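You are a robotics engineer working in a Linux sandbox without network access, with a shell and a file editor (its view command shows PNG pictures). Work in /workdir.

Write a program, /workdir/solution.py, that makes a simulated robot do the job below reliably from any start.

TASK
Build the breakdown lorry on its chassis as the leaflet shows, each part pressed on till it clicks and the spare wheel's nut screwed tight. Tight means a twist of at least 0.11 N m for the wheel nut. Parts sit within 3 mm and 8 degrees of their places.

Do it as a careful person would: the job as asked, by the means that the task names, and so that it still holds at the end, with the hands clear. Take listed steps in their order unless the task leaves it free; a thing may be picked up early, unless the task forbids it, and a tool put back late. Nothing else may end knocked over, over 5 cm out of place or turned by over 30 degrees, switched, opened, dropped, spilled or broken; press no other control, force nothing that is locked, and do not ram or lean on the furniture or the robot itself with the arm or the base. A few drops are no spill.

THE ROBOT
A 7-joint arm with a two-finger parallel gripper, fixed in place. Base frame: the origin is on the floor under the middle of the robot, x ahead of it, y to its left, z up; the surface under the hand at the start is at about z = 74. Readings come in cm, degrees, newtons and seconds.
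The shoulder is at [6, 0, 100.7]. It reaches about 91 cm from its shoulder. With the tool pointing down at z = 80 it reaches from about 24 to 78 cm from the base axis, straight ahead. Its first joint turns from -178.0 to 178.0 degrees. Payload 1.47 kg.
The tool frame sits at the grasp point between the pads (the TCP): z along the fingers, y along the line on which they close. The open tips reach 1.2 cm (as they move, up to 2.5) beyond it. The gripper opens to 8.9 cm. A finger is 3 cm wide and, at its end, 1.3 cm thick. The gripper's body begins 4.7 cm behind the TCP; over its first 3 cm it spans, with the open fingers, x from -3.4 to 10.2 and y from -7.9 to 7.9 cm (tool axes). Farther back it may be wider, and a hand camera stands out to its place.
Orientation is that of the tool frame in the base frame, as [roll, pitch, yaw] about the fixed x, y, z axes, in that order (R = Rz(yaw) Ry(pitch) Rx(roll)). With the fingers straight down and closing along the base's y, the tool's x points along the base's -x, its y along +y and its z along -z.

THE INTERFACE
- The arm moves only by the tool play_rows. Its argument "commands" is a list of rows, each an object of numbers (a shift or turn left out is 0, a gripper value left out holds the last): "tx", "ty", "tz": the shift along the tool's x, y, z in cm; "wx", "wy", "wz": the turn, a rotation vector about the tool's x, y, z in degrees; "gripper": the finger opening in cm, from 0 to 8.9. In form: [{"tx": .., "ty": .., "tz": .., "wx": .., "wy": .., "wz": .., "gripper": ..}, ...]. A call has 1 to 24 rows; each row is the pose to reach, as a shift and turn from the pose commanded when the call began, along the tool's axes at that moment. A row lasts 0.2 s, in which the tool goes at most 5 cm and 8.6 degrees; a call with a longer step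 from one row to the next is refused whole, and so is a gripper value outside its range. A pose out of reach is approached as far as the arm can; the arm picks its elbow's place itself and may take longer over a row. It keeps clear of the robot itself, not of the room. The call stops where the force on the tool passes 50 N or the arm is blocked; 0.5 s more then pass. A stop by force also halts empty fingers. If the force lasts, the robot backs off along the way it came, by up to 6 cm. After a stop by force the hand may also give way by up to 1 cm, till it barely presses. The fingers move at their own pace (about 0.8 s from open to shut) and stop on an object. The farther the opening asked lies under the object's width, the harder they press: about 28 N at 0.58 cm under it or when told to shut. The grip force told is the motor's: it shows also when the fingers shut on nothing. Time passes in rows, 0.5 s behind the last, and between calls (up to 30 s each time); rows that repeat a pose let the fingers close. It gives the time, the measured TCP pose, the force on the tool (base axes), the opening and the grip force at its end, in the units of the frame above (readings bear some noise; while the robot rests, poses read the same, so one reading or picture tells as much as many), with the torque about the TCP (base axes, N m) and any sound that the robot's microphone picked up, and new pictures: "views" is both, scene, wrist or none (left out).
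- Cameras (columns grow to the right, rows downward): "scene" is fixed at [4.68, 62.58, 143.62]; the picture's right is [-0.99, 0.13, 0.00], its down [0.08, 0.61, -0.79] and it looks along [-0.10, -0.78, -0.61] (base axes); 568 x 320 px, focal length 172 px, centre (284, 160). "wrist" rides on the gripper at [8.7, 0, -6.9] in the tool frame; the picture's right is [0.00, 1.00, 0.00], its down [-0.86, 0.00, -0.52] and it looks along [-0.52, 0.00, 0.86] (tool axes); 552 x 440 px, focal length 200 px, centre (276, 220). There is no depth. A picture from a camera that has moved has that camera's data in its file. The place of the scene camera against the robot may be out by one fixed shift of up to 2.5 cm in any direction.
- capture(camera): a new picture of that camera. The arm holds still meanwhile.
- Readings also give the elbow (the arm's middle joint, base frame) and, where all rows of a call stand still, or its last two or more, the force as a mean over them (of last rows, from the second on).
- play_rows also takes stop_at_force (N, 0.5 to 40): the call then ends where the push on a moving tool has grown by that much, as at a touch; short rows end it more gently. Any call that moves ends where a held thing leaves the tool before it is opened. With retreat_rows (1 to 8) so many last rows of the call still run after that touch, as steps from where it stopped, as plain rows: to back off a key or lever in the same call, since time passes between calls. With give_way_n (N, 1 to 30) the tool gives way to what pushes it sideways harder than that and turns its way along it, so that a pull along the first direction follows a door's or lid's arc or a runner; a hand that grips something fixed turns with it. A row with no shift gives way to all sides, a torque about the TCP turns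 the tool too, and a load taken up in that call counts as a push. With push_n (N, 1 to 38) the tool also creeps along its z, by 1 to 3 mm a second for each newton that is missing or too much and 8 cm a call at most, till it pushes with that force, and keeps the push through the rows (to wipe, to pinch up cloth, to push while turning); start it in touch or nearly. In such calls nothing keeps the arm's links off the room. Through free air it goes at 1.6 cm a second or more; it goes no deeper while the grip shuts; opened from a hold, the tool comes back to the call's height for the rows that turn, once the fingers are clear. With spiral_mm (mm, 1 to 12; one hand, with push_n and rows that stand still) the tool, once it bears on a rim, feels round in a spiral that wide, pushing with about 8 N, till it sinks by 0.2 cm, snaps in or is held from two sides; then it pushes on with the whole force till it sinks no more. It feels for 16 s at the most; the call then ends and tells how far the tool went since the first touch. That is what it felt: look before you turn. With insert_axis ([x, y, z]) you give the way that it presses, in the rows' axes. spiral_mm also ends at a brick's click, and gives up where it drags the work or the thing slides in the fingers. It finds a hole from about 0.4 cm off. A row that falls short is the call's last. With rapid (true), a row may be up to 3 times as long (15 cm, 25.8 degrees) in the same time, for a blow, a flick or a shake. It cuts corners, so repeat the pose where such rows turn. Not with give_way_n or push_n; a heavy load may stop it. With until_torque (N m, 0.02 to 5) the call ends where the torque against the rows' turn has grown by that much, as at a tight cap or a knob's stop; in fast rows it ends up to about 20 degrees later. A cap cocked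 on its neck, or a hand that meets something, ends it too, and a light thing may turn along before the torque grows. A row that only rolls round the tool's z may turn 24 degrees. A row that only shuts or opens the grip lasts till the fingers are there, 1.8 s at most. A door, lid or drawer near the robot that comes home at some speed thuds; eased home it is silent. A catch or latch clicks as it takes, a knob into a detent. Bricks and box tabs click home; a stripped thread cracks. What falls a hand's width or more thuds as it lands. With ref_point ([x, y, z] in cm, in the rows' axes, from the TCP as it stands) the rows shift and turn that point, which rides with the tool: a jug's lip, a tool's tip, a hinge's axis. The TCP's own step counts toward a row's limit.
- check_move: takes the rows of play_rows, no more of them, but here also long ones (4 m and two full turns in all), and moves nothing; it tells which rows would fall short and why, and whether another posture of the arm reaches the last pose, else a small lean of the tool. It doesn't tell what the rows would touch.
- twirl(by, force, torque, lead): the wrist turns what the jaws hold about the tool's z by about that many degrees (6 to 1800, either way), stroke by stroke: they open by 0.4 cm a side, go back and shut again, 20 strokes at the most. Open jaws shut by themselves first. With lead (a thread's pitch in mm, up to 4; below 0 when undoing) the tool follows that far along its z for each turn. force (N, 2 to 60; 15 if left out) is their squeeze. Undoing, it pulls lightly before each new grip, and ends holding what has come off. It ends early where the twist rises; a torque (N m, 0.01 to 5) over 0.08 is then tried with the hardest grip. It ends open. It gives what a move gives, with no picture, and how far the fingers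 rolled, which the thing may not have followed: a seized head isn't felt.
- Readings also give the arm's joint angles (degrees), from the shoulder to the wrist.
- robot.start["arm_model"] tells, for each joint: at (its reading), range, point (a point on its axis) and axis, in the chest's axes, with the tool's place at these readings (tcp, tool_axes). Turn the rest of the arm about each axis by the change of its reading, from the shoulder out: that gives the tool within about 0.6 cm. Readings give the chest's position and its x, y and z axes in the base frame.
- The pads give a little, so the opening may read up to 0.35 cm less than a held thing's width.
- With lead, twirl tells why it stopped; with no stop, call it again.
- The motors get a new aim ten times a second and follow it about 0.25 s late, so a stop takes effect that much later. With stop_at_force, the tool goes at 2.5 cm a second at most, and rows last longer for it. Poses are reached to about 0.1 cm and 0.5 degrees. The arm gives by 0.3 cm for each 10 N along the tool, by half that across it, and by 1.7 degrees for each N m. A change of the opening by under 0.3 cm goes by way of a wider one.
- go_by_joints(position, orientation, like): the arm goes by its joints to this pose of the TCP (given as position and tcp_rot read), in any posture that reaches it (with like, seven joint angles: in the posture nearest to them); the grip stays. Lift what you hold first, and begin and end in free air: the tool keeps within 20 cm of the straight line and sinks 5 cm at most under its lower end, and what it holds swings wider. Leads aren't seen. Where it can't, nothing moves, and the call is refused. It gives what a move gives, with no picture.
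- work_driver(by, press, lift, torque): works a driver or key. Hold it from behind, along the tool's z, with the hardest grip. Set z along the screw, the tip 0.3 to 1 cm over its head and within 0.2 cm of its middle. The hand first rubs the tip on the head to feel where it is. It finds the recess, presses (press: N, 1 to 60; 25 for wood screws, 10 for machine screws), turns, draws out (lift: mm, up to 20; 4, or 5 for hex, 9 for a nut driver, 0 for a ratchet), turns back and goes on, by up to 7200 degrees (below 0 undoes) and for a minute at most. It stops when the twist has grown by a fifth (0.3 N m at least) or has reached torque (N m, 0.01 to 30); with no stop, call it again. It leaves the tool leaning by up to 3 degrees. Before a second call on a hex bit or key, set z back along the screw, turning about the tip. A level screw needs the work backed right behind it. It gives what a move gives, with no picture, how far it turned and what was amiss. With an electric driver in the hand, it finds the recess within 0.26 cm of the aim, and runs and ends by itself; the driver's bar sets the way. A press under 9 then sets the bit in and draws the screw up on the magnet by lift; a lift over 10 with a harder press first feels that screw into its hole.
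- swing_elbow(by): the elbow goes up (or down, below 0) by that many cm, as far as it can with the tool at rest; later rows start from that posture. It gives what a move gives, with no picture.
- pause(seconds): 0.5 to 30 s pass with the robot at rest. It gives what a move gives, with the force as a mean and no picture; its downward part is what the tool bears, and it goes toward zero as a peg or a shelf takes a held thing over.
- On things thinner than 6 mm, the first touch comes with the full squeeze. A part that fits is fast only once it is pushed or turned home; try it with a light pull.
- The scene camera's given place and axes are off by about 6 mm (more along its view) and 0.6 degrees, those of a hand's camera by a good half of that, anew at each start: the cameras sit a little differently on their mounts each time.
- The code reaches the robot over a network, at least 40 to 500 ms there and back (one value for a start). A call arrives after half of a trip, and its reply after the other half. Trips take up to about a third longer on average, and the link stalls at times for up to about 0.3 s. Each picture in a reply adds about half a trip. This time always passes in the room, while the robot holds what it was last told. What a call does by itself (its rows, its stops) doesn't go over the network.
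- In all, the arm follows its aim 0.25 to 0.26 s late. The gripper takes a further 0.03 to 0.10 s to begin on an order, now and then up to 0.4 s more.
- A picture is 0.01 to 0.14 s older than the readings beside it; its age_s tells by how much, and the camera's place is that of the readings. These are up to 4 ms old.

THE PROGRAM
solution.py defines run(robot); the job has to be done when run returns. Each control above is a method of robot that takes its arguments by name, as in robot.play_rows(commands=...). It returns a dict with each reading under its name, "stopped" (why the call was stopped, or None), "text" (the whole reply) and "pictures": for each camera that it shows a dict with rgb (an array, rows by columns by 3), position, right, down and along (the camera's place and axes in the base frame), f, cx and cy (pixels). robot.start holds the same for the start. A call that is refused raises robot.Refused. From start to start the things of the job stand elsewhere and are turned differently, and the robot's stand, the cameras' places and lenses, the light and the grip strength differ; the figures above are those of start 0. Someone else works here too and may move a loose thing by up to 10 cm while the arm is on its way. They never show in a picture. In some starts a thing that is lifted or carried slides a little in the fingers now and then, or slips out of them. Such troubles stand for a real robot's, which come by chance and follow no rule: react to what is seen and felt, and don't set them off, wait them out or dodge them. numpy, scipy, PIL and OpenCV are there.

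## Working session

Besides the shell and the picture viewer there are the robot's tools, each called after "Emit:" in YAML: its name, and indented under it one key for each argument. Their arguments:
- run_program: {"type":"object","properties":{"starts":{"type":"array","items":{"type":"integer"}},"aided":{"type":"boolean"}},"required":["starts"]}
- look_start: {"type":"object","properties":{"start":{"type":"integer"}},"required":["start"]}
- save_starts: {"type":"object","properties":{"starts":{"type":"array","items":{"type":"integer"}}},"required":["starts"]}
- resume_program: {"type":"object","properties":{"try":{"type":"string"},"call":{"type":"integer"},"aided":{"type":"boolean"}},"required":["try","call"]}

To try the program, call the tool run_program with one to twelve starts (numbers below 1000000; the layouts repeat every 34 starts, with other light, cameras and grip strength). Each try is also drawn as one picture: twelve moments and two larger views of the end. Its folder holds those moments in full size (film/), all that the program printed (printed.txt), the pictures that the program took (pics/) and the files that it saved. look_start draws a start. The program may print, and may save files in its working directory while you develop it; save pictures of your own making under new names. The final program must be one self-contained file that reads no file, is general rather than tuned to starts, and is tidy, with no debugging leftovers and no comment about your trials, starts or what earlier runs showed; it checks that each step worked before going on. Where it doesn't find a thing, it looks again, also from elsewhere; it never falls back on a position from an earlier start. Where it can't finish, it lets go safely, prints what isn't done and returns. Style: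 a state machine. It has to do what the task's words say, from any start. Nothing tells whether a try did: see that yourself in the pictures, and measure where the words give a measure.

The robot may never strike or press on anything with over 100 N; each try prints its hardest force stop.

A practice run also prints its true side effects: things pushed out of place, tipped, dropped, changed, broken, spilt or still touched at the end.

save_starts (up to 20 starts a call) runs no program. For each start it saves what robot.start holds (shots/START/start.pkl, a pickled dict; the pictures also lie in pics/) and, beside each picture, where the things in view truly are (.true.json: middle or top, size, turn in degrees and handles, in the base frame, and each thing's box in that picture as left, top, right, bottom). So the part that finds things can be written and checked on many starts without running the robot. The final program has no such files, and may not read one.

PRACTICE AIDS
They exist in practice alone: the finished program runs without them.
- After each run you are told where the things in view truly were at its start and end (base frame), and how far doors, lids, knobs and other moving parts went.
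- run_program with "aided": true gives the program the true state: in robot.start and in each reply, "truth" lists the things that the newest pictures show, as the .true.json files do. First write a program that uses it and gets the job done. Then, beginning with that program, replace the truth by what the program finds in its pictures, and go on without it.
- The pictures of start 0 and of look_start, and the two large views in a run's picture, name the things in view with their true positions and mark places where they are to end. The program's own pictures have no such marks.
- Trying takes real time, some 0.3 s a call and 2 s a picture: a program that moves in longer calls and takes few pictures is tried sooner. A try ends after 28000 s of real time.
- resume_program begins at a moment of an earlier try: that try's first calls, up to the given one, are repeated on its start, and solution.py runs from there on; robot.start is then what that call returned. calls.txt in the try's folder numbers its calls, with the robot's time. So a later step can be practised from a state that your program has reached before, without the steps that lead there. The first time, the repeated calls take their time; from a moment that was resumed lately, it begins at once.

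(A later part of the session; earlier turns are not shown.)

```bash
cd /workdir && wc -l src/* dev/*.py && cat src/a_geom.py src/b_kit.py
```

```text
   233 src/a_geom.py
   183 src/b_kit.py
   190 src/c_arm.py
   319 src/d_sight.py
   298 src/e_bench.py
   204 src/f_plan.py
   349 src/g_job.py
    39 dev/ba.py
    93 dev/base.py
    20 dev/ext.py
    16 dev/fing.py
    36 dev/fitcha.py
    47 dev/fitlib.py
    41 dev/fitparts.py
    12 dev/kin0.py
    23 dev/lay.py
    54 dev/lib.py
    23 dev/m_collect.py
    17 dev/parts_sheet.py
    21 dev/rect.py
     6 dev/resume.py
    10 dev/sheet.py
    11 dev/show.py
     8 dev/t_cal.py
    30 dev/t_col.py
    15 dev/t_colplot.py
     8 dev/t_dbg.py
    23 dev/t_find.py
    17 dev/t_find2.py
    46 dev/t_plan.py
    11 dev/t_rest.py
    10 dev/t_rows.py
    10 dev/t_show.py
    23 dev/t_study.py
    14 dev/tab.py
    16 dev/up.py
    90 dev/z_debug.py
  2566 total
import itertools
from functools import cache, cached_property

import cv2
import numpy as np
from scipy.spatial import ConvexHull
from scipy.spatial.transform import Rotation

# ------------------------------------------------------------------ geometry
# Lengths are in cm and angles in degrees; a pose is a 4 x 4 matrix.

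X, Y, Z = np.eye(3)


def rot(vector):
    return cv2.Rodrigues(np.radians(np.asarray(vector, float)))[0]


def rotvec(matrix):
    return Rotation.from_matrix(matrix[:3, :3]).as_rotvec(degrees=True)


def pose(at=(0, 0, 0), turn=None):
    out = np.eye(4)
    out[:3, 3] = at
    if turn is not None:
        out[:3, :3] = turn
    return out


def spin(axis, angle):
    return pose(turn=rot(axis * angle))


def inv(p):
    return pose(-p[:3, :3].T @ p[:3, 3], p[:3, :3].T)


def apply(p, points):
    return points @ p[:3, :3].T + p[:3, 3]


def shifted(p, by):
    return pose(by) @ p


def nudged(p, twist):
    """The pose shifted by twist[:3] and turned about its own origin by twist[3:]."""
    return pose(p[:3, 3] + twist[:3], rot(twist[3:]) @ p[:3, :3])


def apart(a, b):
    """Distance and angle between two poses."""
    return np.linalg.norm(a[:3, 3] - b[:3, 3]), np.linalg.norm(rotvec(inv(a) @ b))


def heading(vector):
    return np.degrees(np.arctan2(vector[1], vector[0]))


def wrap(angle):
    return (angle + 180) % 360 - 180


def unit(vectors):
    return vectors / np.maximum(np.linalg.norm(vectors, axis=-1, keepdims=True), 1e-9)


def between(a, b):
    return np.degrees(np.arccos(np.clip(unit(a) @ unit(b), -1, 1)))


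def aligning(a, b):
    """The shortest rotation that takes direction a to direction b."""
    axis = np.cross(a, b)
    if np.linalg.norm(axis) < 1e-6:
        axis = np.cross(a, X if abs(a[0]) < 0.9 else Y)
    return rot(unit(axis) * between(a, b))


def evenly(weights, count):
    """Indices spread over the weights in proportion."""
    return np.searchsorted(np.cumsum(weights), (np.arange(count) + 0.5) / count * weights.sum())


def facing_down(yaw):
    return rot(Z * yaw) @ rot(X * 180)


# -------------------------------------------------------------- solid shapes

# Each paint as a streak in the chroma plane (red - green, yellow - blue; the table is neutral):
# its two ends, its width, its range of brightness against the table, and how telling a match is.
PAINTS = {
    "red": ((0.22, 0.14), (0.76, 0.46), 0.06, (0.2, 2.0), 1.0),
    "orange": ((0.2, 0.21), (0.57, 0.58), 0.07, (0.3, 2.0), 1.0),
    "yellow": ((0.0, 0.35), (0.2, 0.74), 0.13, (0.42, 2.5), 1.0),
    "blue": ((-0.08, -0.27), (-0.22, -0.58), 0.08, (0.1, 2.0), 1.0),
    "black": ((-0.04, 0.0), (0.1, 0.28), 0.13, (-1, 0.45), 1.0),
    "glass": ((0.1, 0.4), (0.5, 0.42), 0.2, (-1, 0.5), 1.0),
    "purple": ((0.04, 0.0), (0.25, 0.15), 0.1, (0.2, 0.85), 1.0),
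    "grey": ((-0.03, -0.08), (0.1, 0.25), 0.07, (0.35, 0.9), 0.8),
    "white": ((-0.1, -0.18), (0.1, 0.22), 0.06, (0.4, 3.0), 0.7),
    "metal": ((-0.08, -0.15), (0.2, 0.35), 0.08, (0.3, 3.0), 0.7),
    "tray": ((-0.19, 0.05), (-0.15, 0.2), 0.055, (0.3, 1.3), 1.0),
    "table": ((-0.04, -0.06), (0.06, 0.1), 0.05, (0.42, 1.6), 1.0),
}
COLOURS = list(PAINTS)


def box(x, y, z):
    """Corners of a box; a side is given as (low, high) or as a width about zero."""
    spans = [s if np.ndim(s) else (-s / 2, s / 2) for s in (x, y, z)]
    return np.array(list(itertools.product(*spans)), float)


def rounded(corners, radius):
    middle = corners.mean(0)
    bulge = unit(np.array(list(itertools.product((0, 1), repeat=3))[1:], float)) * radius
    return np.vstack([c + np.sign(c - middle) * (bulge - radius) for c in corners])


def rod(start, end, radius, sides=24):
    start, end = np.array(start, float), np.array(end, float)
    angles = np.arange(sides) * 2 * np.pi / sides
    ring = radius * np.c_[np.cos(angles), np.sin(angles), 0 * angles] @ aligning(Z, unit(end - start)).T
    return np.vstack([start + ring, end + ring])


def stud(x, y, z, width, height, bevel):
    top = width - 2 * bevel
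    return np.vstack([box(width, width, (0, height - bevel)), box(top, top, (height, height))[::2]]) + (x, y, z)


class Shape:
    """A union of coloured convex solids, sampled along its edges and over its faces."""

    def __init__(self, solids, spacing=0.15):
        self.solids = [points for _, points in solids]
        self.vertices = np.vstack(self.solids)
        planes, edges, skin, self.first = [], [], [], []
        for colour, points in solids:
            hull = ConvexHull(points)
            self.first.append(sum(map(len, planes)))
            planes.append(np.unique(hull.equations.round(5), axis=0))
            for face, corners in enumerate(hull.simplices):
                normal = hull.equations[face, :3]
                skin += [(*p, *normal, COLOURS.index(colour)) for p in self._scatter(points[corners], 2 * spacing)]
                for k, other in enumerate(hull.neighbors[face]):
                    beside = hull.equations[other, :3]
                    if other < face or normal @ beside > 0.9999:
                        continue
                    i, j = np.delete(corners, k)
                    along = points[j] - points[i]
                    count = max(1, round(np.linalg.norm(along) / spacing))
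                    for t in (np.arange(count) + 0.5) / count:
                        edges.append((*(points[i] + t * along), *unit(along), *normal, *beside,
                                      np.linalg.norm(along) / count))
        self.planes = np.vstack(planes)
        edges, skin = np.array(edges), np.reshape(skin, (-1, 7))
        bare = ~self.contains(skin[:, :3] + 0.01 * skin[:, 3:6])
        self.skin, self.skin_normal, self.skin_colour = skin[bare, :3], skin[bare, 3:6], skin[bare, 6].astype(int)
        edges = edges[~self._seams(edges[:, :3], edges[:, 6:9], edges[:, 9:12])]
        self.edge, self.along, self.left, self.right = np.split(edges[:, :12], 4, axis=1)
        self.length = edges[:, 12]
        self.crease = (self.left * self.right).sum(1) < 0.6
        self.low, self.high = self.vertices.min(0), self.vertices.max(0)
        self.middle = (self.low + self.high) / 2
        self.radius = np.linalg.norm(self.vertices - self.middle, axis=1).max()
        cloud = np.vstack([self.edge, self.skin])
        self.cloud = cloud[np.unique(np.round(cloud / 0.35), axis=0, return_index=True)[1]]

    @staticmethod
    def _scatter(triangle, spacing):
        a, b, c = triangle
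        random = np.random.default_rng(int(abs(triangle @ (7, 31, 101)).sum() * 100))
        count = int(np.linalg.norm(np.cross(b - a, c - a)) / 2 / spacing ** 2 + random.random())
        uv = (random.random(2) + np.arange(count)[:, None] * (0.75488, 0.56984)) % 1
        uv = np.where(uv.sum(1, keepdims=True) > 1, 1 - uv, uv)
        return a + uv @ (b - a, c - a)

    def _seams(self, points, left, right):
        """Which edge samples lie where two solids meet flush."""
        buried = [self.contains(points + 0.004 * (a - b)) for a, b in ((left, right), (right, left))]
        square = np.abs((left * right).sum(1)) < 0.1
        return square & (buried[0] != buried[1]) & ~self.contains(points + 0.004 * (left + right))

    def depth(self, points):
        """How far each point lies outside the shape (a lower bound); negative inside."""
        heights = points @ self.planes[:, :3].T + self.planes[:, 3]
        return np.maximum.reduceat(heights, self.first, axis=1).min(1)

    def contains(self, points):
        return self.depth(points) < 0

    def hides(self, points, eye, skin=0.012):
        """Which points the shape hides from the eye."""
        if not len(points):
            return np.zeros(0, bool)
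        here = (points @ self.planes[:, :3].T + self.planes[:, 3] + skin).astype(np.float32)
        there = (self.planes[:, :3] @ eye + self.planes[:, 3] + skin).astype(np.float32)
        drop = here - there
        cut = here / np.where(np.abs(drop) < 1e-6, 1e-6, drop)
        enter = np.maximum.reduceat(np.where(drop > -1e-6, cut, 0), self.first, axis=1)
        leave = np.minimum.reduceat(np.where(drop > -1e-6, 1, cut), self.first, axis=1)
        return (np.maximum(enter, 0) < np.minimum(leave, 1)).any(1)

    def edges_seen(self, eye):
        """Indices of the edge samples seen from the eye, and which of them are on an outline."""
        sight = unit(eye - self.edge)
        a, b = (sight * self.left).sum(1), (sight * self.right).sum(1)
        outline = a * b < 0
        index = np.flatnonzero(outline | self.crease & (np.minimum(a, b) > 0.05))
        index = index[~self.hides(self.edge[index], eye)]
        return index, outline[index]

    def skin_seen(self, eye):
        index = np.flatnonzero((unit(eye - self.skin) * self.skin_normal).sum(1) > 0.2)
        return index[~self.hides(self.skin[index], eye)]

    @cached_property
    def aspects(self):
        """For directions all round: the direction, a few edge samples, their run, a few face samples, their paint."""
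        heights, turns = np.linspace(-0.99, 0.99, 140), np.arange(140) * 2.39996
        directions = np.c_[np.sqrt(1 - heights ** 2)[:, None] * np.c_[np.cos(turns), np.sin(turns)], heights]
        edges, faces = [], []
        for direction in directions:
            index, outline = self.edges_seen(self.middle + 35 * direction)
            edges.append(index[evenly(self.length[index] * np.where(outline, 1, 0.4), 28)])
            index = self.skin_seen(self.middle + 35 * direction)
            faces.append(index[evenly(self.skin_normal[index] @ direction + 0.3, 20)])
        edges, faces = np.array(edges), np.array(faces)
        return directions, self.edge[edges], self.along[edges], self.skin[faces], self.skin_colour[faces]

# ------------------------------------------------------------------- the kit
# A part's frame lies in the middle of its underside, x towards the lorry's tail.
# The chassis' frame lies in the middle of its deck and points the same way.

SIDES = (1, -1)
TABLE = 74.0
DECK_HEIGHT = 6.6
STUD_HEIGHT = 0.6
BOLT_X, BOLT_TOP = 7.1, 3.2
TRAY_FLOOR, TRAY_RIM = 0.4, 1.2


def chassis_solids():
    wide = [("white", -14.6, 2.6), ("red", -11.2, 0.4), ("red", -8.8, 0.4), ("black", -5.1, 1.2),
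            ("blue", -1.9, 1.03), ("blue", -1.9, 1.83), ("white", 1.0, 3.0), ("white", 0.9, 0.8),
            ("white", 1.7, 0.8), ("red", 12.5, 0.8), ("red", 14.1, 0.8)]
    narrow = [(-12.92, 2.32), (-7.08, 2.32), (-5.72, 3.32), (-0.88, 3.32)]
    return ([("grey", box(30.54, 7.95, (-0.4, 0))), ("metal", rod((BOLT_X, 0, 0), (BOLT_X, 0, 3.1), 0.28, 12))]
            + [(colour, stud(x, s * y, 0, 0.77, 0.57, 0.1)) for colour, x, y in wide for s in SIDES]
            + [("yellow", stud(x, s * y, 0, 0.48, 0.57, 0.1)) for x, y in narrow for s in SIDES])


def undercarriage_solids():
    return [("black", box((-11.5, 11.5), 12.8, (-DECK_HEIGHT, -5.9))), ("grey", box(20, 4, (-DECK_HEIGHT, -0.4)))] + [
        ("black", rod((x, s * 4.1, -3.1), (x, s * 6.5, -3.1), 3.2, 16)) for x in (-9.6, 9.2) for s in SIDES]


def tray_rim(x, y):
    height = (0, TRAY_RIM)
    return Shape([("tray", box((s * (x - 0.6), s * x), 2 * y, height)) for s in SIDES]
                 + [("tray", box(2 * x, (s * (y - 0.6), s * y), height)) for s in SIDES], 0.3)


def shell(colour, x, y, z, wall=0.27):
    """A box that is open underneath."""
    height = (0, z - wall)
    return ([(colour, box(x, y, (z - wall, z)))] + [(colour, box(x, (s * (y / 2 - wall), s * y / 2), height)) for s in SIDES]
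            + [(colour, box((s * (x / 2 - wall), s * x / 2), y - 2 * wall, height)) for s in SIDES])


def socket(colour, x, y):
    return colour, box(x, y, (-0.015, 0.1))


def boom_corners():
    foot, head = np.array([0.21, 0, 1.73]), np.array([4.02, 0, 7.6])
    across = np.cross(unit(head - foot), Y)
    return np.array([end + a * 0.49 * across + b * 0.435 * Y for end in (foot, head) for a in SIDES for b in SIDES])


class Kind:
    """One kind of part: its shape, the boxes that the pads may pinch along an axis, its symmetry."""

    def __init__(self, name, solids, grips, turns=1):
        self.name, self.solids, self.shape, self.grips, self.turns = name, solids, Shape(solids), grips, turns
        self.twins = [spin(Z, 360 * k / turns) for k in range(turns)]
        self.round = turns > 4
        self.hull = Shape([("metal", self.shape.vertices)], 0.25)
        areas = np.bincount(self.shape.skin_colour)
        self.paints = np.flatnonzero(areas > 0.2 * areas.sum())

    @cached_property
    def rests(self):
        """The poses in which it can lie on a level surface at the origin; upright comes first."""
        hull = ConvexHull(self.shape.vertices)
        centre = self.shape.skin.mean(0)
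        rests = [np.eye(4)]
        for plane in sorted(hull.equations, key=lambda plane: -plane[:3] @ centre - plane[3]):
            turn = aligning(plane[:3], -Z)
            points = (self.shape.vertices - centre) @ turn.T
            foot = ConvexHull(points[points[:, 2] < points[:, 2].min() + 0.03, :2], qhull_options="QJ")
            steady = foot.equations[:, 2].max() < (0.05 * points[:, 2].min() if not self.round else 0)
            if steady and all(between(plane[:3], -(rest @ twin)[2, :3]) > 20 for rest in rests for twin in self.twins):
                rests.append(pose(-Z * (self.shape.vertices @ turn[2]).min(), turn))
        return [rest for rest in rests if not self.round or rest[2, 2] > -0.9]

    def same(self, a, b, within=25):
        if self.round:
            return min(between(a[:3, 2], s * b[:3, 2]) for s in SIDES) < within
        return min(apart(a @ twin, b)[1] for twin in self.twins) < within

    def standing(self, attitude, middle, floor):
        """The part in that attitude on a floor, straight under or over a middle."""
        across = (middle - apply(attitude, self.shape.middle)) * (1, 1, 0)
        return shifted(attitude, across + Z * (floor - apply(attitude, self.shape.vertices)[:, 2].min()))

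    def look_alikes(self, at):
        """The resting attitudes in which the part would fill much the same room as in the given one."""
        def extent(turn):
            return np.ptp(self.shape.vertices @ turn[:3, :3].T, axis=0)

        longest = np.argmax((self.shape.high - self.shape.low) * (np.abs(at[2, :3]) < 0.7))
        frame, alike = spin(Z, heading(at[:, longest])), []
        for rest, quarter in itertools.product(self.rests, range(4)):
            turned = spin(Z, 90 * quarter - heading(rest[:, np.argmin(np.abs(rest[2, :3]))])) @ rest
            fills = np.abs(extent(turned) - extent(inv(frame) @ at)).max() < max(1, 0.4 * self.shape.radius)
            if fills and not any(self.same(frame @ turned, other) for other in alike):
                alike.append(frame @ turned)
        return alike


def all_round(corners):
    return [(axis, corners) for axis in range(3)]


KINDS = {kind.name: kind for kind in [
    Kind("drive motor",
         [("red", box(4.33, 2.95, (0, 1.36))), ("metal", rod((-1.96, 0, 1.8), (0.92, 0, 1.8), 1.09)),
          ("black", rod((0.92, 0, 1.8), (1.91, 0, 1.8), 1.08)), socket("red", 3.2, 1.6)],
         [(1, box(4.4, 3.0, (0, 1.4))), (0, box(4.4, 3.0, (0, 1.4))), (2, box(4.0, 0.8, (0, 2.9)))]),
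    Kind("battery pack",
         [("white", box(2.55, 3.34, (0, 2.6))), ("purple", box(2.62, 3.42, (1.75, 2.23))), socket("white", 1.6, 2.4)],
         all_round(box(2.6, 3.4, (0, 2.6))), turns=2),
    Kind("dashboard",
         [("black", box(1.32, 5.12, (0, 2.6))), ("grey", rod((0.78, -1.5, 3.14), (0.94, -1.5, 3.28), 0.78, 16))],
         [(1, box(1.4, 5.2, (0, 2.6))), (0, box(1.4, (-0.4, 2.6), (0, 2.6))), (2, box(1.4, (-0.4, 2.6), (0, 2.6)))]),
    Kind("seat",
         [("blue", box(2.12, 2.33, (0, 1.38))), ("blue", rounded(box((0.13, 1.08), 2.34, (0.9, 3.97)), 0.25))],
         [(1, box((-0.4, 1.1), 2.4, (0, 4.0))), (0, box((0.1, 1.1), 2.4, (1.5, 4.0)))]),
    Kind("cab",
         shell("yellow", 5.93, 7.72, 6.75) + [("glass", box((-2.985, -2.9), 6.62, (3.62, 6.35)))]
         + [("glass", box((-2.44, 1.26), (s * 3.8, s * 3.88), (3.62, 6.35))) for s in SIDES]
         + [("yellow", stud(-0.8, s * 1.2, 6.75, 0.77, 0.63, 0.1)) for s in SIDES],
         [(0, box(6.0, 7.8, (0, 6.8))), (1, box(6.0, 7.8, (0, 6.8))), (2, box((0, 3.0), 7.8, (0, 6.8)))]),
    Kind("bumper",
         [("metal", box(1.56, 9.12, (0, 1.6))), socket("grey", 0.8, 6.0)]
         + [("yellow", rod((-0.78, s * 3.4, 0.94), (-1.02, s * 3.4, 0.94), 0.54, 16)) for s in SIDES],
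         [(0, box(1.6, 5.6, (0, 1.6))), (2, box(1.6, 9.2, (0, 1.6)))]),
    Kind("bonnet",
         shell("yellow", 6.9, 5.74, 3.76) + [("glass", box((-3.48, -3.4), 3.92, (0.73, 3.4)))]
         + [("metal", box((-3.53, -3.4), 3.6, (z - 0.1, z + 0.1))) for z in (1.05, 1.56, 2.07, 2.58, 3.09)],
         [(1, box(7.0, 5.8, (0, 3.8))), (0, box(7.0, 5.8, (0, 3.8))), (2, box(7.0, 5.8, (0, 3.8)))]),
    Kind("spare wheel",
         [("black", rod((0, 0, 0.05), (0, 0, 1.87), 2.8)), ("white", rod((0, 0, 0.02), (0, 0, 1.89), 1.76)),
          ("metal", rod((0, 0, 0.01), (0, 0, 1.905), 1.48)), ("metal", rod((0, 0, 0), (0, 0, 1.92), 0.29, 12))],
         [(1, box(1.6, 5.8, (0, 2.0))), (2, box(5.0, 5.0, (0, 2.0)))], turns=12),
    Kind("wheel nut",
         [("red", rod((0, 0, 0.015), (0, 0, 1.5), 1.25)), ("glass", rod((0, 0, 0), (0, 0, 1.515), 0.31, 12))],
         [(1, box(1.2, 2.6, (0, 1.5))), (2, box(2.2, 2.2, (0, 1.5)))], turns=12),
    Kind("light bar",
         [("black", box(1.5, 5.1, (0, 1.07))), ("white", box(1.35, 1.58, (1.07, 1.7)))]
         + [("orange", rounded(box(1.35, (s * 0.79, s * 2.45), (0.87, 1.88)), 0.25)) for s in SIDES],
         [(0, box(1.6, 5.2, (0, 1.1))), (1, box(1.6, 5.2, (0, 1.1))), (2, box(1.4, 5.0, (0, 1.9)))], turns=2),
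    Kind("exhaust stack",
         [("black", box(1.73, 1.73, (0, 1.48))), ("metal", rod((0, 0, 1.48), (0, 0, 5.64), 0.7)),
          ("metal", rod((0, 0, 5.64), (0, 0, 7.8), 0.47, 16)), ("glass", rod((0, 0, 7), (0, 0, 7.815), 0.28, 12))],
         [(1, box(0.8, 1.4, (1.6, 5.6)))], turns=4),
    Kind("crane post",
         [("red", box(3.13, 3.13, (0, 1.6))), ("red", box(2.38, 2.38, (1.6, 4.0)))]
         + [("red", stud(a * 0.4, b * 0.4, 4.0, 0.77, 0.6, 0.1)) for a in SIDES for b in SIDES]
         + [("glass", rod((a * 0.6, -1.205, z), (a * 0.6, 1.205, z), 0.36, 6)) for a in SIDES for z in (2.2, 3.4)],
         [(0, box(2.4, 2.4, (1.7, 4.0))), (1, box(2.4, 2.4, (1.7, 4.0))), (0, box(3.2, 3.2, (0, 1.6))),
          (1, box(3.2, 3.2, (0, 1.6)))], turns=2),
    Kind("crane jib",
         [("orange", box(3.52, 2.55, (0, 1.6))), ("grey", rod((-0.92, -1.01, 2.35), (-0.92, 1.01, 2.35), 0.79)),
          ("orange", boom_corners())],
         [(1, box(3.6, 2.6, (0, 1.6)))]),
]}

# The leaflet's steps in their order: the part, and its place on the deck.
LEAFLET = [
    ("battery pack", (1.3, 0, 0)),
    ("drive motor", (-10.0, 0, 0)),
    ("dashboard", (-5.1, 0, 0)),
    ("seat", (-1.9, -1.43, 0)),
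    ("seat", (-1.9, 1.43, 0)),
    ("cab", (-3.3, 0, 0)),
    ("bumper", (-14.6, 0, 0)),
    ("bonnet", (-10.0, 0, 0)),
    ("spare wheel", (BOLT_X, 0, 0)),
    ("wheel nut", (BOLT_X, 0, 2.0)),
    ("light bar", (-4.1, 0, 6.8)),
    ("exhaust stack", (1.0, 3.0, 0)),
    ("exhaust stack", (1.0, -3.0, 0)),
    ("crane post", (13.3, 0, 0)),
    ("crane jib", (13.3, 0, 4.0)),
]

WHEEL, NUT = KINDS["spare wheel"], KINDS["wheel nut"]
UNDERCARRIAGE = Shape(undercarriage_solids(), 0.3)
CHASSIS_OUTLINE = Shape(chassis_solids()[:1] + undercarriage_solids()[2:], 0.4)
```

```bash
cd /workdir && cat src/c_arm.py src/d_sight.py
```

```text
# ------------------------------------------------------------------- the arm

OPEN = 8.9
CAMERA_MOUNT = pose((8.66, 0, -6.95), rot((-24.42, -24.42, 87.62)))


def tip_reach(gap):
    """How far the fingertips stand out beyond the tool point; the fingers swing on 5.5 cm links."""
    return np.sqrt(5.5 ** 2 - (gap / 2 - 0.9) ** 2) - 3.0


def finger_solids(gap):
    tip, solids = tip_reach(gap), []
    for s in SIDES:
        outline = [(0.6, 1.0), (1.25, 1.4), (1.6, 3.9), (3.4, 5.6), (3.4, 9), (0.3, 9), (0.3, 3.9)]
        solids.append(("black", box(3.0, (s * gap / 2, s * (gap / 2 + 0.62)), (tip - 3.9, tip))))
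        solids.append(("black", np.array([(a * (0.6 if back < 3 else 1.5), s * (gap / 2 + out), tip - back)
                                          for a in SIDES for out, back in outline])))
    return solids


def body_clearance(points):
    """The least distance of points (tool frame) from the gripper's body and the camera."""
    x, y, z = points.T
    return np.maximum.reduce([-3.5 - x, x - 10.4, np.abs(y) - 7.9, z + 4.7]).min()


def hand_clearance(points, shut, opened):
    """The least distance of points (tool frame) from the hand, its fingers anywhere between two gaps."""
    if not len(points):
        return np.inf
    x, y, z = points[:, 0], np.abs(points[:, 1]), points[:, 2]
    back = tip_reach(shut) - z
    wedge = (y - opened / 2 - np.minimum(0.65 + 0.5 * np.maximum(back, 0), 3.5)) * 0.9
    finger = np.maximum.reduce([np.abs(x) - 1.5, shut / 2 - y, wedge, -back])
    return min(finger.min(), body_clearance(points) - 0.3)


def hand_corners(shut, opened):
    return np.vstack([box(3.0, opened + 1.3, (0, tip_reach(shut))), box((-3.5, 10.4), 15.8, (-12, -4.7))])


class Blocked(Exception):
    """A move did not get where it should."""


class Dropped(Exception):
    """The held part has left the fingers."""


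class Arm:
    """Kinematics and moves. Every move is reckoned from the measured pose."""

    def __init__(self, robot):
        self.robot = robot
        model, chest = robot.start["arm_model"], np.array(robot.start["chest position"])
        self.rest, self.limits = np.array(model["at"]), np.array(model["range"]) + (5, -5)
        self.pivots, self.axes = model["point"] + chest, unit(np.array(model["axis"]))
        tool_axes = Rotation.from_matrix(np.array(model["tool_axes"]).T).as_matrix()
        self.rest_pose = pose(model["tcp"] + chest, tool_axes)
        self.shoulder = self.pivots[0]
        self.sounds = []
        self._read(robot.start)

    def _read(self, reply):
        self.reply = reply
        self.pose = pose(reply["position"], Rotation.from_euler("xyz", reply["tcp_rot"], degrees=True).as_matrix())
        self.gap, self.joints = reply["finger_gap"], np.array(reply["joint angles"])
        self.force = np.array(reply.get("mean force", reply["ft_force"]))
        if reply.get("heard"):
            self.sounds.append(str(reply["heard"]))
        return reply

    def call(self, control, **arguments):
        try:
            reply = self._read(getattr(self.robot, control)(**arguments))
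        except self.robot.Refused as refusal:
            raise Blocked(f"{control} was refused: {refusal}") from None
        if "left the tool" in reply["text"]:
            raise Dropped()
        return reply

    def forward(self, joints):
        """The tool's pose, and a point on each joint's axis and its direction."""
        chain, pivots, axes = np.eye(4), [], []
        for pivot, axis, angle in zip(self.pivots, self.axes, joints - self.rest):
            pivots.append(apply(chain, pivot))
            axes.append(chain[:3, :3] @ axis)
            turn = rot(axis * angle)
            chain = chain @ pose(pivot - turn @ pivot, turn)
        return chain @ self.rest_pose, np.array(pivots), np.array(axes)

    def solve(self, target):
        """Joint angles for a pose with the elbow up, or None where it is out of comfortable reach."""
        wrist = target[:3, 3] - 24.7 * target[:3, 2] - self.shoulder
        if np.linalg.norm(wrist) > 73 or np.hypot(*wrist[:2]) < 19:
            return None
        bearing = heading(wrist)
        level = aligning(target[:3, 2], -Z) @ target[:3, 0]
        joints = np.array([bearing, 10, 0, 100, 0, 70, np.clip(wrap(bearing - heading(level)), -170, 170)])
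        ease = np.array([1, 1, 0.2, 1, 1, 1, 1])
        for _ in range(40):
            now, pivots, axes = self.forward(joints)
            error = np.r_[target[:3, 3] - now[:3, 3], 30 * np.radians(rotvec(target @ inv(now)))]
            if np.linalg.norm(error) < 0.03:
                return joints if joints[3] > 27 and joints[5] > 8 and abs(joints[2]) < 15 else None
            jacobian = np.c_[np.cross(axes, now[:3, 3] - pivots), 30 * axes].T * ease
            step = np.degrees(jacobian.T @ np.linalg.solve(jacobian @ jacobian.T + 4 * np.eye(6), error)) * ease
            joints = np.clip(joints + step / max(1, np.abs(step).max() / 25), *self.limits.T)
        return None

    def within_reach(self, target):
        """The pose, drawn in towards the robot or pushed out as far as it takes to reach it."""
        outward = unit((target[:3, 3] - self.shoulder) * (1, 1, 0))
        way = -outward if np.hypot(*(target[:3, 3] - self.shoulder)[:2]) > 45 else outward
        for distance in np.arange(0, 24, 1.5):
            if self.solve(shifted(target, way * distance)) is not None:
                return shifted(target, way * distance)
        raise Blocked("out of reach")

    def play(self, path, gap=None, **options):
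        """Plays the poses of a path as rows, in as many calls as it takes."""
        views = options.pop("views", "none")
        for first in range(0, len(path), 20):
            rows = []
            for target in path[first:first + 20]:
                local = inv(self.pose) @ target
                row = dict(zip(("tx", "ty", "tz", "wx", "wy", "wz"), np.r_[local[:3, 3], rotvec(local)].tolist()))
                rows.append(row if gap is None else {**row, "gripper": float(np.clip(gap, 0, OPEN))})
            last = first + 20 >= len(path)
            self.call("play_rows", commands=rows, views=views if last else "none", **options)
            if self.reply["stopped"] or not last and apart(self.pose, path[first + 19])[0] > 1:
                break
        return self.reply

    @staticmethod
    def line(start, end, pace=3.5):
        distance, angle = apart(start, end)
        count = int(max(distance / pace, angle / 6.5)) + 1
        twist = np.r_[end[:3, 3] - start[:3, 3], rotvec(end @ inv(start))]
        return [nudged(start, twist * k / count) for k in range(1, count + 1)]

    def arc(self, start, end, joints):
        """A path round the robot's base; the wrist turns the way that its joints allow."""
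        goal = self.solve(end)
        if goal is None:
            raise Blocked("out of reach")
        a, b = start[:3, 3] - self.shoulder, end[:3, 3] - self.shoulder
        off_start = rotvec(start @ inv(self.forward(joints)[0]))
        dense = []
        for t in np.linspace(0, 1, 121)[1:]:
            radius = np.hypot(*a[:2]) * (1 - t) + np.hypot(*b[:2]) * t
            at = rot(Z * (heading(a) + t * wrap(heading(b) - heading(a)))) @ (radius, 0, a[2] * (1 - t) + b[2] * t)
            turn = rot(off_start * (1 - t)) @ self.forward(joints + t * (goal - joints))[0][:3, :3]
            dense.append(pose(self.shoulder + at, turn))
        path = [start]
        for here, ahead in zip(dense, dense[1:]):
            distance, angle = apart(path[-1], ahead)
            if distance > 3.6 or angle > 7:
                path.append(here)
        return path[1:] + [end]

    def follow(self, path, gap=None, **options):
        """Plays a path to its end, or raises Blocked."""
        self.play(path + path[-1:], gap, **options)
        distance, angle = apart(self.pose, path[-1])
        if self.reply["stopped"] or distance > 0.8 or angle > 3:
            raise Blocked(self.reply["stopped"] or "the arm fell short")

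    def move(self, target, gap=None, pace=3.5, **options):
        self.follow(self.line(self.pose, target, pace), gap, **options)

    def settle(self, target, tolerance=0.05):
        """Takes up the small error that is left after a move."""
        for _ in range(3):
            distance, angle = apart(self.pose, target)
            if distance < tolerance and angle < 0.35:
                break
            self.move(target, pace=1)

    def set_gap(self, gap, **options):
        self.play([self.pose] * 3, gap, **options)

    def unfold(self, target):
        """Goes by the joints into the plain elbow-up posture."""
        angles = Rotation.from_matrix(target[:3, :3]).as_euler("xyz", degrees=True)
        self.call("go_by_joints", position=target[:3, 3].tolist(), orientation=angles.tolist(),
                  like=self.solve(target).tolist())



# ---------------------------------------------------- fitting shapes to pictures

class Camera:
    """The wrist camera; its mount on the hand is refined by calibration."""

    def __init__(self):
        self.mount = CAMERA_MOUNT

    def aimed(self, point, yaw, distance, lean=0, row=-0.25):
        """The tool pose that shows a point from that distance; row is its slope below the optical axis."""
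        turn = facing_down(yaw) @ rot(Y * lean)
        return pose(point - turn @ apply(self.mount, distance * unit(np.array([0, row, 1]))), turn)


class View:
    """One wrist picture."""

    def __init__(self, camera, picture, tool, gap):
        self.camera, self.tool, self.gap, self.rgb = camera, tool, gap, picture["rgb"]
        self.f, self.centre = picture["f"], np.array([picture["cx"], picture["cy"]]) - 0.5
        self.log = np.log(cv2.GaussianBlur(self.rgb.astype(np.float32), (0, 0), 0.6) + 25)
        self.fingers = Shape(finger_solids(gap), 9)
        self.frame = np.zeros(self.rgb.shape[:2], np.uint8)
        self.frame[3:int(0.8 * len(self.frame)), 3:-3] = 1
        self.free = self.frame > cv2.dilate(self.cover([(self.fingers, tool)]), np.ones((7, 7)))

    @property
    def pose(self):
        return self.tool @ self.camera.mount

    @property
    def eye(self):
        return self.pose[:3, 3]

    @cached_property
    def paints(self):
        """How well each pixel matches each paint, taking the table for neutral."""
        r, g, b = np.moveaxis(self.log[::4, ::4], 2, 0)
        neutral = self.free[::4, ::4] & (r - b < 0.5) & (np.abs(g - (r + b) / 2 - 0.03) < 0.09) & (g > 4.5)
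        white = np.median(self.rgb[::4, ::4][neutral], axis=0) if neutral.sum() > 200 else np.array([190, 168, 138])
        r, g, b = np.moveaxis((np.exp(self.log) - 25) / white.astype(np.float32), 2, 0)
        light = np.maximum(np.maximum(r, g), b)
        chroma = (r - g + 1j * ((r + g) / 2 - b)) / (light + 0.08)
        maps = []
        for near, far, width, (dark, bright), worth in PAINTS.values():
            near, run = complex(*near), complex(*far) - complex(*near)
            place = (chroma - near) / run
            off = np.abs(place - np.clip(place.real, 0, 1)) * abs(run) / width
            maps.append(worth * np.exp(-off ** 2 / 2) * np.clip(np.minimum(light - dark, bright - light) * 4 + 0.7, 0, 1))
        maps = np.array(maps, np.float32)
        glare = self.rgb.min(2) > 225
        maps[:, glare] = np.maximum(maps[:, glare], 0.5)
        return maps

    @cached_property
    def bare(self):
        return self.paints[[COLOURS.index("tray"), COLOURS.index("table")]].max(0)

    @cached_property
    def grain(self):
        """The strength and doubled angle of the edges near each pixel, as a complex number."""
        gradient = (cv2.Sobel(self.log, -1, 1, 0) + 1j * cv2.Sobel(self.log, -1, 0, 1)) / 8
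        square, power = (gradient ** 2).sum(2), (np.abs(gradient) ** 2).sum(2)
        real, imaginary, power = (cv2.GaussianBlur(layer, (0, 0), 1.0) for layer in (square.real, square.imag, power))
        return (real + 1j * imaginary) / (power + 0.08 ** 2)

    def project(self, points):
        local = apply(inv(self.pose), points)
        return local[..., :2] / np.maximum(local[..., 2:], 0.5) * self.f + self.centre

    def cover(self, bodies):
        """The mask of the pixels that some (shape, pose) pairs cover."""
        mask = np.zeros_like(self.frame)
        for shape, at in bodies:
            for corners in shape.solids:
                cv2.fillConvexPoly(mask, cv2.convexHull(self.project(apply(at, corners)).round().astype(np.int32)), 1)
        return mask

    @staticmethod
    def pick(image, pixels):
        """The image's values at the nearest pixels."""
        column = np.clip(pixels[..., 0] + 0.5, 0, image.shape[1] - 1).astype(int)
        return image[np.clip(pixels[..., 1] + 0.5, 0, image.shape[0] - 1).astype(int), column]

    def shows(self, points, others=()):
        """Which points are in the picture and hidden neither by the hand nor by the other (shape, pose) pairs."""
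        pixels, local = self.project(points), apply(inv(self.tool), points)
        shown = self.pick(self.free, pixels)
        between_pads = ~shown & (self.pick(self.frame, pixels) > 0) & (local[:, 2] < tip_reach(self.gap) + 1)
        shown[between_pads] = ~self.fingers.hides(local[between_pads], self.camera.mount[:3, 3], -0.03)
        for shape, at in others:
            sight, centre = points[shown] - self.eye, apply(at, shape.middle) - self.eye
            near = np.flatnonzero(shown)[np.linalg.norm(np.cross(unit(sight), centre), axis=1) < shape.radius]
            shown[near] = ~shape.hides(apply(inv(at), points[near]), apply(inv(at), self.eye))
        return shown

    def contrast(self, pixels, normals, reach):
        """The change of colour across short edges, at half-pixel steps up to reach on either side."""
        steps = np.arange(-reach - 1, reach + 1.01, 0.5)[None, :, None, None]
        sideways = np.array([-1, 0, 1])[None, None, :, None] * (normals[:, ::-1] * (1, -1))[:, None, None]
        grid = (pixels[:, None, None] + steps * normals[:, None, None] + sideways).astype(np.float32)
        flat = grid.reshape(len(pixels), -1, 2)
        colours = cv2.remap(self.log, flat[..., 0], flat[..., 1], cv2.INTER_CUBIC, borderMode=cv2.BORDER_REPLICATE)
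        colours = colours.reshape(*grid.shape[:3], 3).mean(2)
        return np.linalg.norm(colours[:, 2:] - colours[:, :-2], axis=2)


def crowding(pixels, length):
    """How many edges run close together at each of their samples."""
    if not len(pixels):
        return 1
    column, row = (pixels - pixels.min(0) + 4).astype(int).T
    ink = np.zeros((row.max() + 5, column.max() + 5))
    np.add.at(ink, (row, column), length)
    return np.maximum(3.5 * cv2.GaussianBlur(ink, (0, 0), 1.4)[row, column], 1)


class Edges:
    """The edges of a shape that a view should show, each with the nearest edge found in the picture."""

    def __init__(self, view, shape, at, reach, others=()):
        index, outline = shape.edges_seen(apply(inv(at), view.eye))
        shown = view.shows(apply(at, shape.edge[index]), others)
        index, outline = index[shown], outline[shown]
        self.points = apply(at, shape.edge[index])
        pixels = view.project(self.points)
        along = view.project(self.points + 0.01 * shape.along[index] @ at[:3, :3].T) - pixels
        normals = unit(along)[:, ::-1] * (1, -1)
        length = np.minimum(np.linalg.norm(along, axis=1) * 100 * shape.length[index], 3)
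        self.size = length / crowding(pixels, length) * np.where(outline, 1, 0.6)
        local = apply(inv(view.pose), self.points)
        slope = np.c_[normals, -(normals * local[:, :2]).sum(1) / local[:, 2]] * view.f / local[:, 2:]
        self.slope = slope @ view.pose[:3, :3].T
        self.aligned = (view.pick(view.grain, pixels) * (normals @ (1, -1j)) ** 2)
        self.steps = np.arange(-reach, reach + 0.01, 0.5)
        self.contrast = view.contrast(pixels, normals, reach) if len(index) else np.zeros((0, len(self.steps) + 2))
        self._search(self.contrast, self.steps, reach)

    def _search(self, contrast, steps, reach):
        before, here, after = contrast[:, :-2], contrast[:, 1:-1], contrast[:, 2:]
        merit = ((here >= before) & (here > after)) * np.sqrt(here) * np.exp(-(steps / reach) ** 2)
        best = np.arange(len(merit)), merit.argmax(1)
        bend = np.minimum(before[best] - 2 * here[best] + after[best], -1e-6)
        self.offset = steps[best[1]] + np.clip(0.25 * (before[best] - after[best]) / bend, -0.5, 0.5)
        self.strength = np.where(merit[best] > 0, here[best], 0)

    def weights(self, scale):
        return self.size * np.clip(self.strength / 0.15 - 0.2, 0, 1) / (1 + (self.offset / scale) ** 2)

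    def jacobian(self, origin):
        """Pixels moved per cm of shift and per degree of turn about the origin."""
        return np.c_[self.slope, np.radians(np.cross(self.points - origin, self.slope))]

    def merit(self, origin, twists):
        """For each twist of the shape, how much contrast its edges would lie on."""
        gain = self.size[:, None] * self.contrast / (self.contrast + 0.15)
        gain[:, [0, -1]] = gain.mean(1, keepdims=True)
        step = np.clip(np.rint(2 * (self.jacobian(origin) @ twists.T - self.steps[0])) + 1, 0, gain.shape[1] - 1)
        return np.take_along_axis(gain, step.astype(int), 1).sum(0)

    def support(self):
        """The length of edge that the picture confirms."""
        aligned = np.clip(self.aligned.real / (np.abs(self.aligned) + 1e-3) * 1.5 - 0.3, 0, 1)
        return self.size @ (aligned * np.clip(self.strength / 0.08 - 0.3, 0, 1) * np.exp(-(self.offset / 1.1) ** 2))


def stiffness(spread, axes=np.eye(3), lever=np.zeros(3)):
    """A prior on twists, from its standard deviations along and about some axes at a lever from the origin."""
    frame = np.kron(np.eye(len(spread) // 3), axes.T)
    frame[:3, 3:6] = axes.T @ np.radians(np.cross(np.eye(3), lever)).T
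    return frame.T @ np.diag(np.array(spread, float) ** -2) @ frame


def twist_from(anchor, at):
    return np.r_[at[:3, 3] - anchor[:3, 3], rotvec(at @ inv(anchor))]


def twist_grid(spans, count=9):
    return np.array(list(itertools.product(*[np.linspace(-span, span, count if span else 1) for span in spans])))


def snap_to(views, shape, at, twists, others=(), reach=12):
    """The best of many twists of a pose."""
    merit = sum(Edges(view, shape, at, reach, others).merit(at[:3, 3], twists) for view in views)
    return nudged(at, twists[merit.argmax()])


def confirmed(seen):
    return sum(edges.support() for edges in seen) / (sum(edges.size.sum() for edges in seen) + 10)


def fit(views, shape, start, prior, others=(), reaches=(4, 3, 2, 1.5, 1.5)):
    """The pose near start at which the shape's edges lie on those of the pictures, and the share confirmed."""
    at = start
    for reach in reaches:
        seen = [Edges(view, shape, at, reach, others) for view in views]
        normal, pull = prior.copy(), -prior @ twist_from(start, at)
        for edges in seen:
            jacobian = edges.jacobian(at[:3, 3])
            weighted = jacobian.T * edges.weights(reach / 3)
            normal, pull = normal + weighted @ jacobian, pull + weighted @ edges.offset
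        at = nudged(at, np.linalg.solve(normal, pull))
    return at, confirmed(seen)


def calibrate(views, lorry, chassis):
    """Fits the lorry and the camera's mount together. Returns the chassis' pose and the share confirmed."""
    camera, start, first_mount = views[0].camera, chassis, views[0].camera.mount
    alone = []
    for view in views:
        at = snap_to([view], lorry, chassis, twist_grid((1.2, 1.2, 0.9, 0, 0, 2.4)), reach=18)
        at = snap_to([view], lorry, at, twist_grid((0.4, 0.4, 0.4, 0, 0, 0.8), 7), reach=8)
        alone.append(fit([view], lorry, at, stiffness((1, 1, 1, 0.1, 0.1, 1)))[0])
    prior = stiffness((9, 9, 0.02, 0.01, 0.01, 9, 0.3, 0.3, 0.3, 0.1, 0.1, 0.1))
    for reach in (2, 3, 2, 2, 1.5, 1.5):
        seen = [Edges(view, lorry, at, reach) for view, at in zip(views, alone)]
        normal, pull = prior.copy(), -prior @ np.r_[twist_from(start, chassis), twist_from(first_mount, camera.mount)]
        for view, edges, at in zip(views, seen, alone):
            by_chassis = edges.jacobian(chassis[:3, 3])
            jacobian = np.c_[by_chassis, -edges.jacobian(view.eye) @ np.kron(np.eye(2), view.tool[:3, :3])]
            weighted = jacobian.T * edges.weights(reach / 3)
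            normal += weighted @ jacobian
            pull += weighted @ (edges.offset + by_chassis @ twist_from(chassis, at))
        step = np.linalg.solve(normal, pull)
        chassis, camera.mount = nudged(chassis, step[:6]), nudged(camera.mount, step[6:])
        alone = [chassis] * len(views)
    return chassis, confirmed(seen)


def patches(view, shape, at, others):
    """For the face samples that a view shows: their area in pixels, how well each has its paint, how bare each looks."""
    index = shape.skin_seen(apply(inv(at), view.eye))
    index = index[view.shows(apply(at, shape.skin[index]), others)]
    points = apply(at, shape.skin[index])
    sight, pixels = view.eye - points, view.project(points)
    facing = (unit(sight) * (shape.skin_normal[index] @ at[:3, :3].T)).sum(1)
    colours = view.pick(np.moveaxis(view.paints, 0, 2), pixels)
    return (facing * (0.3 * view.f) ** 2 / (sight ** 2).sum(1),
            colours[range(len(index)), shape.skin_colour[index]], view.pick(view.bare, pixels))


def stands_out(views, shape, at, others):
    """How much of the band round a shape's outline is bare table or tray, or belongs to something known."""
    bare = []
    for view in views:
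        outline = view.cover([(shape, at)])
        band = (cv2.dilate(outline, np.ones((9, 9))) > cv2.dilate(outline, np.ones((5, 5)))) & view.free
        bare.append(np.maximum(view.bare[band], 0.6 * view.cover(others)[band]))
    return np.concatenate(bare + [[0]]).mean()


def judge(views, shape, at, others=()):
    """How well the pictures bear out a shape at a pose: a score from 0 to 1, and the weight of the evidence."""
    seen = [Edges(view, shape, at, 1.5, others) for view in views]
    area, match, bare = np.hstack([patches(view, shape, at, others) for view in views])
    score = confirmed(seen) ** 0.6 * (area @ match / (area.sum() + 1e-6)) ** 0.4
    weight = sum(edges.support() - 0.4 * edges.size.sum() for edges in seen)
    return score, weight + 0.25 * area @ np.log((match + 0.2) / (np.maximum(bare, 0.3) + 0.2))


def likeness(view, clear, shape, turn, places):
    """A quick verdict on a shape in one attitude at many places: the sum of matches and the count of samples."""
    directions, edges, runs, faces, paints = shape.aspects
    local = (view.pose[:3, :3].T @ turn).astype(np.float32)
    origins = apply(inv(view.pose), places).astype(np.float32)
    aspect = ((origins + local @ shape.middle) @ local @ directions.T).argmin(1)
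    points = (np.concatenate([edges, faces], 1).astype(np.float32) @ local.T)[aspect] + origins[:, None]
    flat = points[..., :2] / np.maximum(points[..., 2:], 1)
    height, width = clear.shape
    column, row = np.moveaxis((flat * view.f + (view.centre + 0.5).astype(np.float32)).astype(np.int32), 2, 0)
    pixel = np.clip(row, 0, height - 1) * width + np.clip(column, 0, width - 1)
    count = edges.shape[1]
    run = (runs.astype(np.float32) @ local.T)[aspect]
    run = run[..., 0] + 1j * run[..., 1] - (flat[:, :count, 0] + 1j * flat[:, :count, 1]) * run[..., 2]
    on_edge = -(view.grain.take(pixel[:, :count]) * run.conj() ** 2).real / (np.abs(run) ** 2 + 1e-3)
    on_face = view.paints.take(paints[aspect] * height * width + pixel[:, count:])
    shown = clear.take(pixel)
    return (np.c_[on_edge, on_face] * shown).sum(1), shown.sum(1)


def likely_poses(sights, shape, attitudes, cells, count):
    """The best few poses of a shape over cells of a surface. A sight is a view, its clear pixels and its cells."""
    poses, merits = [], []
    for attitude in attitudes:
        at = shifted(attitude, apply(attitude, shape.middle) * (-1, -1, 0))
        total, samples = np.zeros(len(cells)), np.full(len(cells), 12.0)
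        for view, clear, mine in sights:
            matches, shown = likeness(view, clear, shape, at[:3, :3], cells[mine] + at[:3, 3])
            total[mine] += matches
            samples[mine] += shown
        poses.append(at)
        merits.append(total / samples)
    merits, found = np.array(merits), []
    turns = np.array(poses)[:, :3, :3]
    for _ in range(count):
        attitude, cell = np.unravel_index(merits.argmax(), merits.shape)
        found.append((merits[attitude, cell], shifted(poses[attitude], cells[cell])))
        alike = (turns * turns[attitude]).sum((1, 2)) > 1 + 2 * np.cos(np.radians(40))
        near = np.linalg.norm(cells - cells[cell], axis=1) < 0.5 * shape.radius + 0.5
        merits[np.ix_(alike, near)] = -1
        merits[:, near] -= 0.025
    return [at for merit, at in found if merit > max(0.3, found[0][0] - 0.25)]


def pose_in_hand(view, kind, held, pivot, loose):
    """How a part sits between the pads, where it may have slid down or swung about a pivot; and the score of that."""
    shape, tool, rivals = kind.shape, view.tool, []
    for slide, swing in itertools.product((0, 0.45, 0.9, 1.4), (0, -9, 9, -20, 20)):
        start = tool @ pose(pivot + slide * Z, rot(Y * swing)) @ pose(-pivot) @ held
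        lever = apply(tool, pivot + slide * Z) - start[:3, 3]
        prior = stiffness((0.05 if loose else 0.006, 0.003, 0.3, 0.02, 3, 0.02), tool[:3, :3], lever)
        at = fit([view], shape, start, prior, (), (5, 4, 3, 2, 1.5))[0]
        score, weight = judge([view], shape, at)
        rivals.append((weight - 8 * apart(tool @ held, at)[0] - 0.6 * apart(tool @ held, at)[1], score, inv(tool) @ at))
    _, score, best = max(rivals, key=lambda rival: rival[0])
    distance, angle = apart(held, best)
    return (best if loose or distance > 0.16 or angle > 1.8 else held), score
```

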